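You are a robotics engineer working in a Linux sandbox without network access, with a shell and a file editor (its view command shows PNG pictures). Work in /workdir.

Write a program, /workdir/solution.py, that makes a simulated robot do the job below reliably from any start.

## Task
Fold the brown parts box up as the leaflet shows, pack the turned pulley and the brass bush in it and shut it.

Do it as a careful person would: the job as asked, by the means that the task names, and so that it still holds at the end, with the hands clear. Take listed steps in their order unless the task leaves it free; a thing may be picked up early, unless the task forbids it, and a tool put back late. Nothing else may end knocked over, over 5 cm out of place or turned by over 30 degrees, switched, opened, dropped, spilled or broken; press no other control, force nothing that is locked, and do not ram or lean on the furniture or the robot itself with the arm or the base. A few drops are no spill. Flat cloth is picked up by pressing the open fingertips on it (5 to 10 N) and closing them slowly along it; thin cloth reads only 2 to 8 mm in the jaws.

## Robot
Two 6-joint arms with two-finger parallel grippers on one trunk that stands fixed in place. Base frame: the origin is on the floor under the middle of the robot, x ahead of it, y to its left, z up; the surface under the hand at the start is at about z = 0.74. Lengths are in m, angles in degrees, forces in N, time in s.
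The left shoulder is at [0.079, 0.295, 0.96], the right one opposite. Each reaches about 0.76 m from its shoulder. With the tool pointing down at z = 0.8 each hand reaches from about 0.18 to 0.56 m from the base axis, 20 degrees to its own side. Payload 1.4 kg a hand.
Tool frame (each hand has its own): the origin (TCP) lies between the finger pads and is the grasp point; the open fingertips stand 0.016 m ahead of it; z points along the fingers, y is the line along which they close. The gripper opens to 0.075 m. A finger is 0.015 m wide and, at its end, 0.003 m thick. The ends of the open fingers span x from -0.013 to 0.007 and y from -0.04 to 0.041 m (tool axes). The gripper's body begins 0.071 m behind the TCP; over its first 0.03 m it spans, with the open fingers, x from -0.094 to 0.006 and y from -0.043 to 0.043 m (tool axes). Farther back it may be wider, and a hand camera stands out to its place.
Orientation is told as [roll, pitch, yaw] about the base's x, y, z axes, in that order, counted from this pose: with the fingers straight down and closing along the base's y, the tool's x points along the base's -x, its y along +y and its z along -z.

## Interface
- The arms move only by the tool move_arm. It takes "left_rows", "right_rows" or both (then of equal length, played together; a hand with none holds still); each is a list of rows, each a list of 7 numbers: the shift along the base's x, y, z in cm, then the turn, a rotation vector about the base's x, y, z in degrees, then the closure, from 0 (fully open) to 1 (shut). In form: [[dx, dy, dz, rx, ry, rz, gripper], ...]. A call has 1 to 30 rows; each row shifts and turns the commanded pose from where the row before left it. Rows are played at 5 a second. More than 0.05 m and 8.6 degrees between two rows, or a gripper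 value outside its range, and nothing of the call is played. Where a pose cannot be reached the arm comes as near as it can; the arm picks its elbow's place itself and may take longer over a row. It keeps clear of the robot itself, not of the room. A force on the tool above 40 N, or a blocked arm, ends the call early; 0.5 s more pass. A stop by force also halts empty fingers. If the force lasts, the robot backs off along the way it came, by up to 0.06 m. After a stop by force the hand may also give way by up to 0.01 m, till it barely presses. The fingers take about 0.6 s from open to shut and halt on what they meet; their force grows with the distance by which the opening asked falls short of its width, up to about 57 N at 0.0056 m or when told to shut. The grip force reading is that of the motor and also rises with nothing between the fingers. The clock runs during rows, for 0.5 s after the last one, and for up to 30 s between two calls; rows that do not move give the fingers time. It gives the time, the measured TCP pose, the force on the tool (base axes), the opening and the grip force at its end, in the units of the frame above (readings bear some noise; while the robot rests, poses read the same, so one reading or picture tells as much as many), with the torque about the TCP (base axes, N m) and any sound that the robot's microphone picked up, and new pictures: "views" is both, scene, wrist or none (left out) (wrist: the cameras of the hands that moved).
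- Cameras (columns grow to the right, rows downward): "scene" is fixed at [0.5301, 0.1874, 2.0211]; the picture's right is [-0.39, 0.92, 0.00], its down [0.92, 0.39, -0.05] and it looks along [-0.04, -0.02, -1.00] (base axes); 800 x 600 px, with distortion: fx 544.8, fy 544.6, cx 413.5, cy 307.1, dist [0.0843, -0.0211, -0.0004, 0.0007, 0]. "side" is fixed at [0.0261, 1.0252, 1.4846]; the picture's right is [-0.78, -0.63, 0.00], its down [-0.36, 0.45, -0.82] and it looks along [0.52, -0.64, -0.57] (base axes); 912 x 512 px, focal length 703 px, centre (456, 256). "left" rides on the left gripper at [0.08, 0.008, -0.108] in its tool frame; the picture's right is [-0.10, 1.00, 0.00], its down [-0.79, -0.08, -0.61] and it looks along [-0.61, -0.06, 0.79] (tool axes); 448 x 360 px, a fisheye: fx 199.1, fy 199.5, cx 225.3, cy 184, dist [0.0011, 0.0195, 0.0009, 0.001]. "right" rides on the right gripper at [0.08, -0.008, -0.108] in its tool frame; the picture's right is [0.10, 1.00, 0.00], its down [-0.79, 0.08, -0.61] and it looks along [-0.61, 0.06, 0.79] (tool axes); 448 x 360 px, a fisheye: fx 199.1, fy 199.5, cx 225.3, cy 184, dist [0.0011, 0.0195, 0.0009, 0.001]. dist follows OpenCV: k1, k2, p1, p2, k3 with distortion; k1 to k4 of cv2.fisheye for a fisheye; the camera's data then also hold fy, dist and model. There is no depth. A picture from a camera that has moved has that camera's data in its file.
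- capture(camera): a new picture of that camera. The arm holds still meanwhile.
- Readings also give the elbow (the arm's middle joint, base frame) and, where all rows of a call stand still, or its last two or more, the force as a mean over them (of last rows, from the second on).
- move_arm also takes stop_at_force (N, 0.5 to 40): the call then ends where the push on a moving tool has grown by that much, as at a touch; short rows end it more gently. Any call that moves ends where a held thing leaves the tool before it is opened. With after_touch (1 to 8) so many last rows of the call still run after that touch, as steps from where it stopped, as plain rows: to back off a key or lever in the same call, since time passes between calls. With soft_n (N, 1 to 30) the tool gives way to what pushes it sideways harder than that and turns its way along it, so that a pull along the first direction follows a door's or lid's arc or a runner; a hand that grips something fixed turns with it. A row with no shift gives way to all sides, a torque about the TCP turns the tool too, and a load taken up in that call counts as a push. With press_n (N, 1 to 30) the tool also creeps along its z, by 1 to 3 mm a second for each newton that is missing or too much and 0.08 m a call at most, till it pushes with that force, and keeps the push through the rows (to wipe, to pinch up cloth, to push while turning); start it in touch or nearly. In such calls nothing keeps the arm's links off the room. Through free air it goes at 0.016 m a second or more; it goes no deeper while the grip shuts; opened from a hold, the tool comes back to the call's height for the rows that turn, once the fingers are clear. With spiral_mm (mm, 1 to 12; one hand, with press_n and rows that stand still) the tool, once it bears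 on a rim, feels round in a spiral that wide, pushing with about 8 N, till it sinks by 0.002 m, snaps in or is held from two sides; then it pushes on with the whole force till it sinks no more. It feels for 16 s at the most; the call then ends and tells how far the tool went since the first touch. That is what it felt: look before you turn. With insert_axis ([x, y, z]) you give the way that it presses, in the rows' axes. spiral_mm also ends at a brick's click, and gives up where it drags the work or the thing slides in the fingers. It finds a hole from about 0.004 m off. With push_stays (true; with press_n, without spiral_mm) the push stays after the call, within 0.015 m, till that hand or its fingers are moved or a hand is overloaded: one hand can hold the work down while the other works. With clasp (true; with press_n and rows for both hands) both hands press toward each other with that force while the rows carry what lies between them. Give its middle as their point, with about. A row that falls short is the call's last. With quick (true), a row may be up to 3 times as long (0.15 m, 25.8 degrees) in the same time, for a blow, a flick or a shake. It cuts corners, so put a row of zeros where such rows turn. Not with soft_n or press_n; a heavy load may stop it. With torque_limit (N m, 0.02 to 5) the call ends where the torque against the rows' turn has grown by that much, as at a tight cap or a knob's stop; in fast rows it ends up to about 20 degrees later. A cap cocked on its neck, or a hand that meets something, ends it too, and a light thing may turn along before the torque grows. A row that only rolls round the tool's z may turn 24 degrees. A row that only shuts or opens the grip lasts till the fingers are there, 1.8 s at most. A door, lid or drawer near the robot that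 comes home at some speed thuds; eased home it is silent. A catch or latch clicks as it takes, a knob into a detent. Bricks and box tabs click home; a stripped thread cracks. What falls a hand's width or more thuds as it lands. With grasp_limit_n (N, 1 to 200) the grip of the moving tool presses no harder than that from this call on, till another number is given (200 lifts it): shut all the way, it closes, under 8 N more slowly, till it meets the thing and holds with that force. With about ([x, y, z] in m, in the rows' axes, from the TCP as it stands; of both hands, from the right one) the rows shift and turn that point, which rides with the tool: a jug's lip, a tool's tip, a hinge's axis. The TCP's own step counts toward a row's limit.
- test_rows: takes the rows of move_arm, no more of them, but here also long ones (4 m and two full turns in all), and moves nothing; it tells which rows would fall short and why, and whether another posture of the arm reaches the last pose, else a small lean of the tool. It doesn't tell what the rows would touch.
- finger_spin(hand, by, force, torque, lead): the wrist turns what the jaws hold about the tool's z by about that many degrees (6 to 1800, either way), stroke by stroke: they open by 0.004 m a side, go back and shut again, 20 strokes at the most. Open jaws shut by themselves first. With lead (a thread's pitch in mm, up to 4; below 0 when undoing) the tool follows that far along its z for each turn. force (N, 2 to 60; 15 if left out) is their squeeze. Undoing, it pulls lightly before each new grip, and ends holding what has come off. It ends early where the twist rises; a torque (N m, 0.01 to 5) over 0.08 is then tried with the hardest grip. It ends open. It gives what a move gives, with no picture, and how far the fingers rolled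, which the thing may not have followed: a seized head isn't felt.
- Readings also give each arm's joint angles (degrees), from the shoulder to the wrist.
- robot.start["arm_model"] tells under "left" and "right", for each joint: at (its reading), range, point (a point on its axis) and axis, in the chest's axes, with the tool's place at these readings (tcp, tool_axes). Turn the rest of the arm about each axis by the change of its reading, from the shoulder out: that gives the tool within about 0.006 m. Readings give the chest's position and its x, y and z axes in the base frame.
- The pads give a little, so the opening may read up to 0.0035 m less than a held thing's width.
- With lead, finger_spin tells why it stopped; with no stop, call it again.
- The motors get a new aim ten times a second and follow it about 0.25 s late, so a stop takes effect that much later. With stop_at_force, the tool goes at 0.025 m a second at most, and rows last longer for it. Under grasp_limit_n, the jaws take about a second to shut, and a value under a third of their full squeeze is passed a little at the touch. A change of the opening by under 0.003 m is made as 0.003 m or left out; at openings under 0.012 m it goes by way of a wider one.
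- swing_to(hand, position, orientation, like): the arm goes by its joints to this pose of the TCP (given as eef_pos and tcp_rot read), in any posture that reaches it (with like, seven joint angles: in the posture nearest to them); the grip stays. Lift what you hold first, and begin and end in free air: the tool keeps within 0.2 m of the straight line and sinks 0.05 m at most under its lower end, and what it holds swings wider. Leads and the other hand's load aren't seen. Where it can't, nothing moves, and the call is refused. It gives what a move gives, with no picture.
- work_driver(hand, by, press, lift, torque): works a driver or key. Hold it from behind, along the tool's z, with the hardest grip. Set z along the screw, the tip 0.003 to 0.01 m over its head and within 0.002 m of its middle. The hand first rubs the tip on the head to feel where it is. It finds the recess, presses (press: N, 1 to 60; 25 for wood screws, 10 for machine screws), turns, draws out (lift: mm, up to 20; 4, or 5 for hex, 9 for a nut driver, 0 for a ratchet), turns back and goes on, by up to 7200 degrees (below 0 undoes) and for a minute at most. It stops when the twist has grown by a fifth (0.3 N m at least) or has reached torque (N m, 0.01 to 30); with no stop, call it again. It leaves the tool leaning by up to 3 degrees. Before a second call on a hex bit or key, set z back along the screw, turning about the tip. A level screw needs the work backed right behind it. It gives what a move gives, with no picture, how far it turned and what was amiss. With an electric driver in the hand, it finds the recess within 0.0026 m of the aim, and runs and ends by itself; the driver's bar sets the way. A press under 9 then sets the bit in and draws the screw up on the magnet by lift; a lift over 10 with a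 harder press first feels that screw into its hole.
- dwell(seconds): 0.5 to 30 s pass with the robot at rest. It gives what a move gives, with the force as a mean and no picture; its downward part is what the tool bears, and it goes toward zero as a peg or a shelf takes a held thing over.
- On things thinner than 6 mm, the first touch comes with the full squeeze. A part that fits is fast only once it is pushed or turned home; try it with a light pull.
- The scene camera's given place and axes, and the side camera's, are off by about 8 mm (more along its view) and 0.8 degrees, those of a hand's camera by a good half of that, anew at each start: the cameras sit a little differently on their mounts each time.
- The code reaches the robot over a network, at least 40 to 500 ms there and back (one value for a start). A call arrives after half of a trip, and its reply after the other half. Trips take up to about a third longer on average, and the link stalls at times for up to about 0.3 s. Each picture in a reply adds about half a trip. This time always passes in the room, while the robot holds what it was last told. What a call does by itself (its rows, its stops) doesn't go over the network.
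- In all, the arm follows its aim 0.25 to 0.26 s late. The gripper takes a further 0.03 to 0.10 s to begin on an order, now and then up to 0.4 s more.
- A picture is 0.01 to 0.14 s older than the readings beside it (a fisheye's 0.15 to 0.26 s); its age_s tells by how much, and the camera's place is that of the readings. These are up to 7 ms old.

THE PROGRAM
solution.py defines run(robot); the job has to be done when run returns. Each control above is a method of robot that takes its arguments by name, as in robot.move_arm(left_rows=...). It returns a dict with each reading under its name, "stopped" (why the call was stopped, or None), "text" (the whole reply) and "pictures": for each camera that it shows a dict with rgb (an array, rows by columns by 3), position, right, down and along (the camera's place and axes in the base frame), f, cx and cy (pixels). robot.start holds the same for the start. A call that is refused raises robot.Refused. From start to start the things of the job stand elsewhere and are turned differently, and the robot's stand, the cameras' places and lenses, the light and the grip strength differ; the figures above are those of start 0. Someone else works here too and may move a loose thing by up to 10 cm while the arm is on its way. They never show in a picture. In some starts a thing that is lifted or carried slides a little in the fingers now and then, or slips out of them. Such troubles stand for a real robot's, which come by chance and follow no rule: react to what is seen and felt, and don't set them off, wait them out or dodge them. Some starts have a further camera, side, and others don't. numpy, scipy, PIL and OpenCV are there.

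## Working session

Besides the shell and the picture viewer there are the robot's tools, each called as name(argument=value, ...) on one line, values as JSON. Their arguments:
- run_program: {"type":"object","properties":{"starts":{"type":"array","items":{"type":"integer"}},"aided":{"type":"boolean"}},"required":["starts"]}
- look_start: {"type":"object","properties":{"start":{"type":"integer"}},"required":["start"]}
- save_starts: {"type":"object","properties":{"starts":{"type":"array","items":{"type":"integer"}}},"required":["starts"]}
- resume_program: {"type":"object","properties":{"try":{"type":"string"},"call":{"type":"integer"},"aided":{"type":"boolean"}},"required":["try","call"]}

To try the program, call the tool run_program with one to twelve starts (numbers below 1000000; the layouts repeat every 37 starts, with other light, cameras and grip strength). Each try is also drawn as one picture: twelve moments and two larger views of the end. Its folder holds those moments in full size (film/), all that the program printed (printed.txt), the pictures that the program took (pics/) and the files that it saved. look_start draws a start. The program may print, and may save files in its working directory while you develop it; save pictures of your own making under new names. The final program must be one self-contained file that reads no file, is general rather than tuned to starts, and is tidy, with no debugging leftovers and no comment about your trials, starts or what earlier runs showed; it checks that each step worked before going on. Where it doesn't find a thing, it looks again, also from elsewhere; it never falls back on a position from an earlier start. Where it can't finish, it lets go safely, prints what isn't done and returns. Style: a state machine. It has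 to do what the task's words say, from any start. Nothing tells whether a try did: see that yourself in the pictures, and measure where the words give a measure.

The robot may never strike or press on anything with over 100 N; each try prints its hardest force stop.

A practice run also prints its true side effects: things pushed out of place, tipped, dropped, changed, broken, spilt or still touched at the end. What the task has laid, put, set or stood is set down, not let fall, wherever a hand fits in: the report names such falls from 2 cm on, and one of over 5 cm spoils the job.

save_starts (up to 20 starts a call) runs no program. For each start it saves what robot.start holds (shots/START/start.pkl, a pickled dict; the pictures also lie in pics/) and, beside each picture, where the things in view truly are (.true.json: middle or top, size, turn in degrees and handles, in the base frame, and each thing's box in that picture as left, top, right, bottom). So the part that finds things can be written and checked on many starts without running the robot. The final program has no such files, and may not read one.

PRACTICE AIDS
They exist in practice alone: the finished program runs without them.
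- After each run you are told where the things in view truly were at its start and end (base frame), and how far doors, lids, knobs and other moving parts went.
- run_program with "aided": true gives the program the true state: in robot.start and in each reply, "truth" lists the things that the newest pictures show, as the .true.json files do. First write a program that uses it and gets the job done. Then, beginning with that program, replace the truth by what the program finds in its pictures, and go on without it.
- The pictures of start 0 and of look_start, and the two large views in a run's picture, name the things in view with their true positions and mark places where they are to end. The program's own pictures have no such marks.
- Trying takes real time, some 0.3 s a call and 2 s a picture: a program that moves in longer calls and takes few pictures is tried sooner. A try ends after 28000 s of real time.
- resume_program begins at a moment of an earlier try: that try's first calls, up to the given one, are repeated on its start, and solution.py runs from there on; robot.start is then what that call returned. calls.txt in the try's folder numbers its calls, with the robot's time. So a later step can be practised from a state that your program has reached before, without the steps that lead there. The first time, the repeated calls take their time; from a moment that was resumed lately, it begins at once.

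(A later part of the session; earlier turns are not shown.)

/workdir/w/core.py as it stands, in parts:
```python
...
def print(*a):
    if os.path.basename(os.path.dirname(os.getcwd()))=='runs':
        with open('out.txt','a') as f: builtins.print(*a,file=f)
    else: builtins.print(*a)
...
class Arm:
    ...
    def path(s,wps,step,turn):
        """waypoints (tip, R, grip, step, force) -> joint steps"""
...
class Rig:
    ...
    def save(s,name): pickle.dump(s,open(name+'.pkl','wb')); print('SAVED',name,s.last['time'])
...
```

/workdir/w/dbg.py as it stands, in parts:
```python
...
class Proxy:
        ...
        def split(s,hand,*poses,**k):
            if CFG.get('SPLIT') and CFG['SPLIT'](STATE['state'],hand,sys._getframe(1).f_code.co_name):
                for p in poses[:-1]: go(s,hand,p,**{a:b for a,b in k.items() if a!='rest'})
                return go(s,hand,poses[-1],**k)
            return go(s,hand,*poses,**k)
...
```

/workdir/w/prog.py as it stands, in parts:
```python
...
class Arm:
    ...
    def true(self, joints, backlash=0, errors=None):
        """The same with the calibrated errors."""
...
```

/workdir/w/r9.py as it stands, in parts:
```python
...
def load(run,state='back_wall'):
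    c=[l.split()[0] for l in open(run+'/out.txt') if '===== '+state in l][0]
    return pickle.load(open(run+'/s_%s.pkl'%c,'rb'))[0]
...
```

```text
truly, at the end (base frame, m): brown parts box middle [0.361, -0.075, 0.741], turned -2.0 degrees; turned pulley middle [0.32, -0.074, 0.751], turned 27.0 degrees; brown parts box inside top [0.361, -0.073, 0.743], turned -2.0 degrees; brass bush middle [0.385, -0.074, 0.752], turned -68.0 degrees; brown parts box left front ear middle [0.297, -0.131, 0.771], turned to 89.6 degrees (shut 90.0, open 0.0); brown parts box wall top middle [0.36, -0.133, 0.8], turned to 81.8 degrees (shut 90.0, open 0.0); brown parts box front wall middle [0.359, -0.136, 0.771], turned to 89.6 degrees (shut 90.0, open 0.0); brown parts box inner wall middle [0.36, -0.129, 0.772], turned to 97.4 degrees (shut 90.0, open 0.0); brown parts box lid flap middle [0.36, -0.125, 0.776], turned to 88.2 degrees (shut 90.0, open 0.0); brown parts box left side middle [0.27, -0.072, 0.771], turned to 89.7 degrees (shut 90.0, open 0.0); brown parts box left lid wing middle [0.275, -0.068, 0.779], turned to 91.3 degrees (shut 90.0, open 0.0); brown parts box right front ear middle [0.422, -0.135, 0.771], turned to 89.6 degrees (shut 90.0, open 0.0); brown parts box lid middle [0.361, -0.067, 0.8], turned to 91.5 degrees (shut 90.0, open 0.0); brown parts box left back ear middle [0.301, -0.014, 0.771], turned to 89.5 degrees (shut 90.0, open 0.0); brown parts box back wall middle [0.363, -0.012, 0.771], turned to 87.8 degrees (shut 90.0, open 0.0); brown parts box right back ear middle [0.425, -0.018, 0.771], turned to 89.5 degrees (shut 90.0, open 0.0)
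truly, parts that move: brown parts box left side turns from 90 (shut) to 0 (open) degrees: -0 at the start, -0.1 to 147.2 on the way, 89.7 at the end; brown parts box left front ear turns from 90 (shut) to 0 (open) degrees: -0 at the start, -28.4 to 140.3 on the way, 89.6 at the end; brown parts box front wall turns from 90 (shut) to 0 (open) degrees: -0 at the start, -0.1 to 90.5 on the way, 89.6 at the end; brown parts box left back ear turns from 90 (shut) to 0 (open) degrees: 0 at the start, -28.3 to 147.7 on the way, 89.5 at the end; brown parts box wall top turns from 90 (shut) to 0 (open) degrees: -0 at the start, -0 to 97.4 on the way, 81.8 at the end; brown parts box back wall turns from 90 (shut) to 0 (open) degrees: -0 at the start, -1 to 90.4 on the way, 87.8 at the end; brown parts box inner wall turns from 90 (shut) to 0 (open) degrees: -0 at the start, -0 to 109.4 on the way, 97.4 at the end; brown parts box right side turns from 90 (shut) to 0 (open) degrees: -0 at the start, -0 to 147 on the way, 89.5 at the end
The box is folded, packed and shut.

start 4062: the program ran to its end; ended at 1330 s after 583 calls; force stops 0; side effects: none; picture: runs/143_start4062/film.png
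truly, at the start (base frame, m): brown parts box middle [0.38, -0.039, 0.741], turned -109.0 degrees; turned pulley middle [0.439, -0.313, 0.748], turned -30.0 degrees; brown parts box inside top [0.381, -0.04, 0.743], turned -109.0 degrees; brass bush middle [0.319, -0.257, 0.749], turned 129.0 degrees; brown parts box wall top middle [0.264, 0.001, 0.741], turned to -0.0 degrees (shut 90.0, open 0.0); brown parts box front wall middle [0.294, -0.009, 0.741], turned to -0.0 degrees (shut 90.0, open 0.0); brown parts box inner wall middle [0.234, 0.012, 0.741], turned to -0.0 degrees (shut 90.0, open 0.0); brown parts box left front ear middle [0.337, 0.103, 0.741], turned to -0.0 degrees (shut 90.0, open 0.0); brown parts box right front ear middle [0.257, -0.124, 0.741], turned to -0.0 degrees (shut 90.0, open 0.0); brown parts box left side middle [0.42, 0.074, 0.741], turned to -0.0 degrees (shut 90.0, open 0.0); brown parts box right side middle [0.34, -0.153, 0.741], turned to -0.0 degrees (shut 90.0, open 0.0); brown parts box back wall middle [0.466, -0.069, 0.741], turned to -0.0 degrees (shut 90.0, open 0.0); brown parts box right back ear middle [0.423, -0.182, 0.741], turned to 0.0 degrees (shut 90.0, open 0.0); brown parts box left back ear middle [0.502, 0.045, 0.741], turned to 0.0 degrees (shut 90.0, open 0.0); brown parts box right lid wing middle [0.513, -0.2, 0.741], turned to 0.0 degrees (shut 90.0, open 0.0); brown parts box lid middle [0.546, -0.098, 0.741], turned to -0.0 degrees (shut 90.0, open 0.0)
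truly, at the end (base frame, m): brown parts box middle [0.321, -0.093, 0.741], turned 9.0 degrees; turned pulley middle [0.284, -0.098, 0.751], turned -18.0 degrees; brown parts box inside top [0.32, -0.092, 0.743], turned 9.0 degrees; brass bush middle [0.346, -0.087, 0.752], turned 105.0 degrees; leaflet middle [0.523, 0.401, 0.873], turned -104.0 degrees; brown parts box left front ear middle [0.268, -0.161, 0.771], turned to 89.6 degrees (shut 90.0, open 0.0); brown parts box wall top middle [0.33, -0.151, 0.8], turned to 84.4 degrees (shut 90.0, open 0.0); brown parts box front wall middle [0.33, -0.154, 0.771], turned to 89.5 degrees (shut 90.0, open 0.0); brown parts box inner wall middle [0.329, -0.147, 0.772], turned to 94.8 degrees (shut 90.0, open 0.0); brown parts box lid flap middle [0.329, -0.143, 0.776], turned to 88.1 degrees (shut 90.0, open 0.0); brown parts box left side middle [0.23, -0.108, 0.771], turned to 89.4 degrees (shut 90.0, open 0.0); brown parts box left lid wing middle [0.235, -0.103, 0.779], turned to 92.0 degrees (shut 90.0, open 0.0); brown parts box back wall middle [0.311, -0.031, 0.771], turned to 87.8 degrees (shut 90.0, open 0.0); brown parts box right front ear middle [0.391, -0.141, 0.77], turned to 89.6 degrees (shut 90.0, open 0.0); brown parts box right back ear middle [0.372, -0.026, 0.77], turned to 89.5 degrees (shut 90.0, open 0.0); brown parts box lid middle [0.319, -0.086, 0.8], turned to 91.7 degrees (shut 90.0, open 0.0)
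truly, parts that move: brown parts box wall top turns from 90 (shut) to 0 (open) degrees: -0 at the start, -0 to 97.1 on the way, 84.4 at the end; brown parts box front wall turns from 90 (shut) to 0 (open) degrees: -0 at the start, -0.6 to 90.5 on the way, 89.5 at the end; brown parts box inner wall turns from 90 (shut) to 0 (open) degrees: -0 at the start, -0 to 110 on the way, 94.8 at the end; brown parts box left front ear turns from 90 (shut) to 0 (open) degrees: -0 at the start, -32.6 to 139.5 on the way, 89.6 at the end; brown parts box right front ear turns from 90 (shut) to 0 (open) degrees: -0 at the start, -28.5 to 139.9 on the way, 89.6 at the end; brown parts box left side turns from 90 (shut) to 0 (open) degrees: -0 at the start, -0 to 148.1 on the way, 89.4 at the end; brown parts box right side turns from 90 (shut) to 0 (open) degrees: -0 at the start, -0 to 147.2 on the way, 90.3 at the end; brown parts box back wall turns from 90 (shut) to 0 (open) degrees: -0 at the start, -0.9 to 90.4 on the way, 87.8 at the end
The box is folded, packed and shut.
```

save_starts(starts=[4062,4025])

```text
shots/4062: start.pkl, pics/000_scene.true.json, pics/000_right.true.json, pics/000_left.true.json, pics/000_side.true.json
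shots/4025: start.pkl, pics/000_scene.true.json, pics/000_right.true.json, pics/000_left.true.json, pics/000_side.true.json
```

View /workdir/runs/143_start4062/film.png

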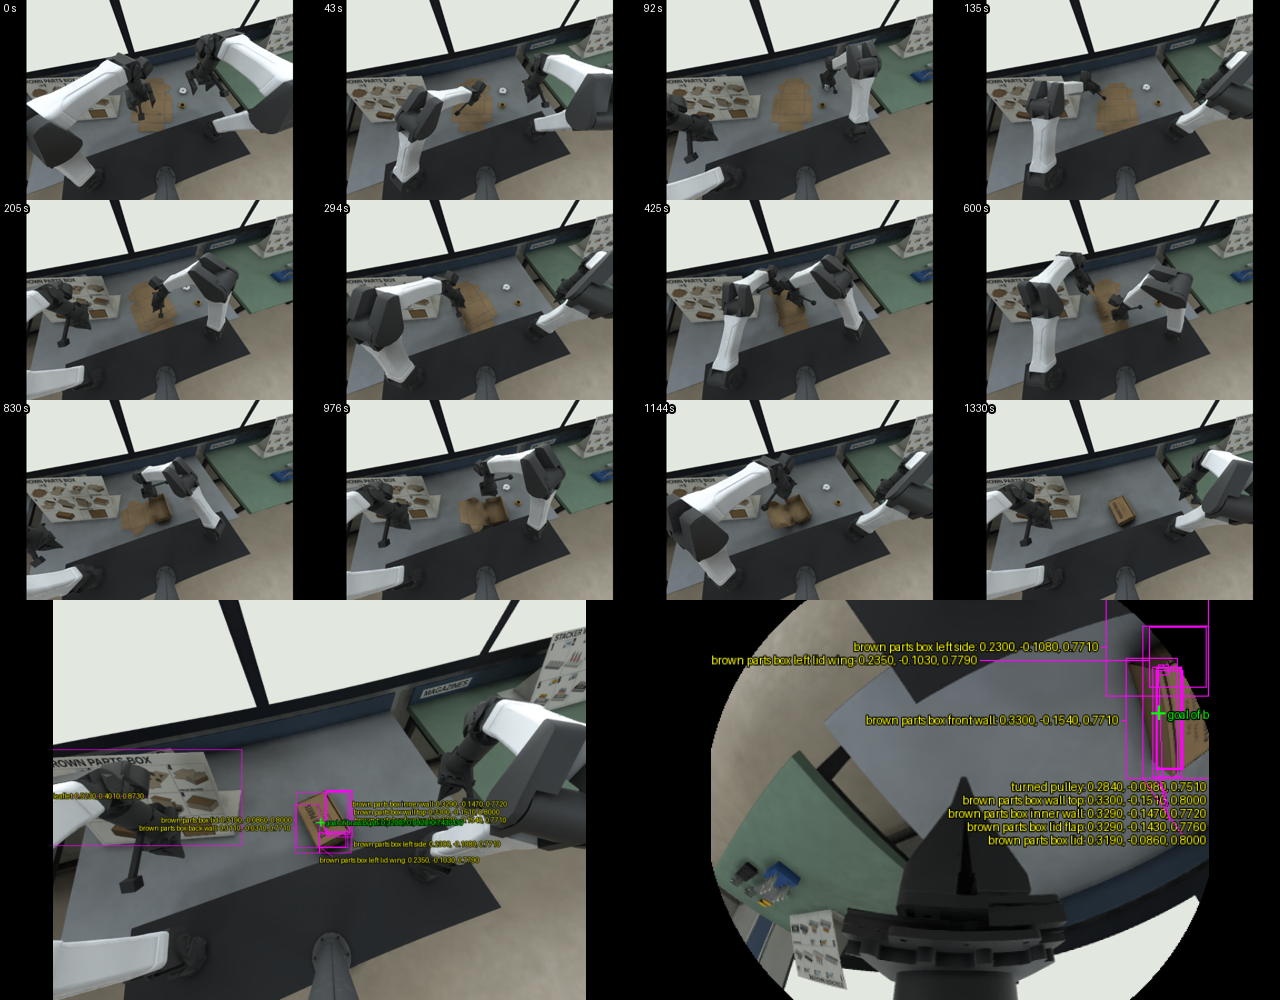

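```bash
cd /workdir; python3 - <<'E'
from PIL import Image, ImageDraw
import glob,os,json
for s in (4062,4025):
    for f in glob.glob(f'shots/{s}/**/*.true.json',recursive=True):
        d=json.load(open(f)); d=d if isinstance(d,list) else d.get('things',d)
        for t in d:
            if t['name']=='leaflet': print(s,os.path.basename(f),t['centre'],t['yaw'])
runs=sorted(glob.glob('runs/143_start*'))
W,H=336,270
im=Image.new('RGB',(W*4,H*3))
for k,r in enumerate(runs):
    f=sorted(glob.glob(r+'/pics/*_left.png'))[-2]
    a=Image.open(f).convert('RGB').resize((W,H)); ImageDraw.Draw(a).text((4,4),r[-4:]+' '+os.path.basename(f),fill='yellow'); im.paste(a,(k%4*W,k//4*H))
im.save('/tmp/v.png')
E
```

```text
(no output)
```

View /tmp/v.png

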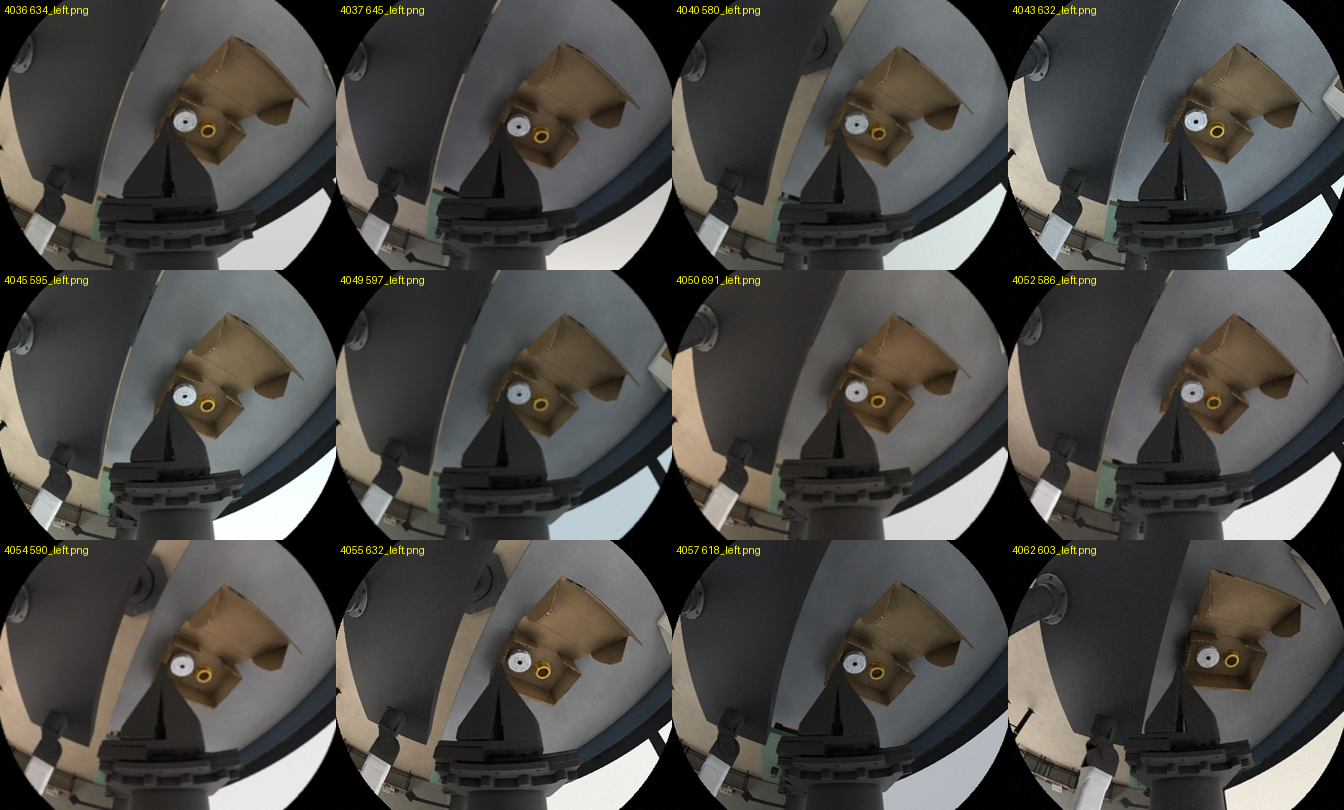

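```bash
cd /workdir && python3 - <<'E'
import glob,json
for s in (4062,4025,29):
    for f in sorted(glob.glob(f'shots/{s}/pics/*.true.json')):
        d=json.load(open(f)); d=d if isinstance(d,list) else d.get('things',d)
        print(s,f.split('/')[-1],len(d),[(t['centre'],t['yaw']) for t in d if 'leaflet' in t['name']])
E
python3 - <<'E'
import pickle,glob
for r in ('138_start3988','137_start3951'):
    out=[]
    for p in sorted(glob.glob(f'/workdir/runs/{r}/v*.pkl')):
        import sys; sys.path.insert(0,'/workdir/w'); import prog
        d=pickle.load(open(p,'rb')); t=(d.get('truth') or {}).get('leaflet')
        if t and (not out or out[-1][1]!=(t['centre'],t['yaw'])): out.append((p[-8:],(t['centre'],t['yaw'])))
    print(r,out)
E
```

```text
4062 000_left.true.json 16 []
4062 000_right.true.json 16 []
4062 000_scene.true.json 16 []
4062 000_side.true.json 16 []
4025 000_left.true.json 16 []
4025 000_right.true.json 16 []
4025 000_scene.true.json 16 []
4025 000_side.true.json 16 []
29 000_left.true.json 16 [([0.524, 0.401, 0.873], -104.0)]
29 000_right.true.json 16 [([0.524, 0.401, 0.873], -104.0)]
29 000_scene.true.json 16 [([0.524, 0.401, 0.873], -104.0)]
29 000_side.true.json 16 [([0.524, 0.401, 0.873], -104.0)]
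138_start3988 [('v001.pkl', ([0.524, 0.401, 0.873], -104.0))]
137_start3951 [('v001.pkl', ([0.524, 0.401, 0.873], -104.0))]
```

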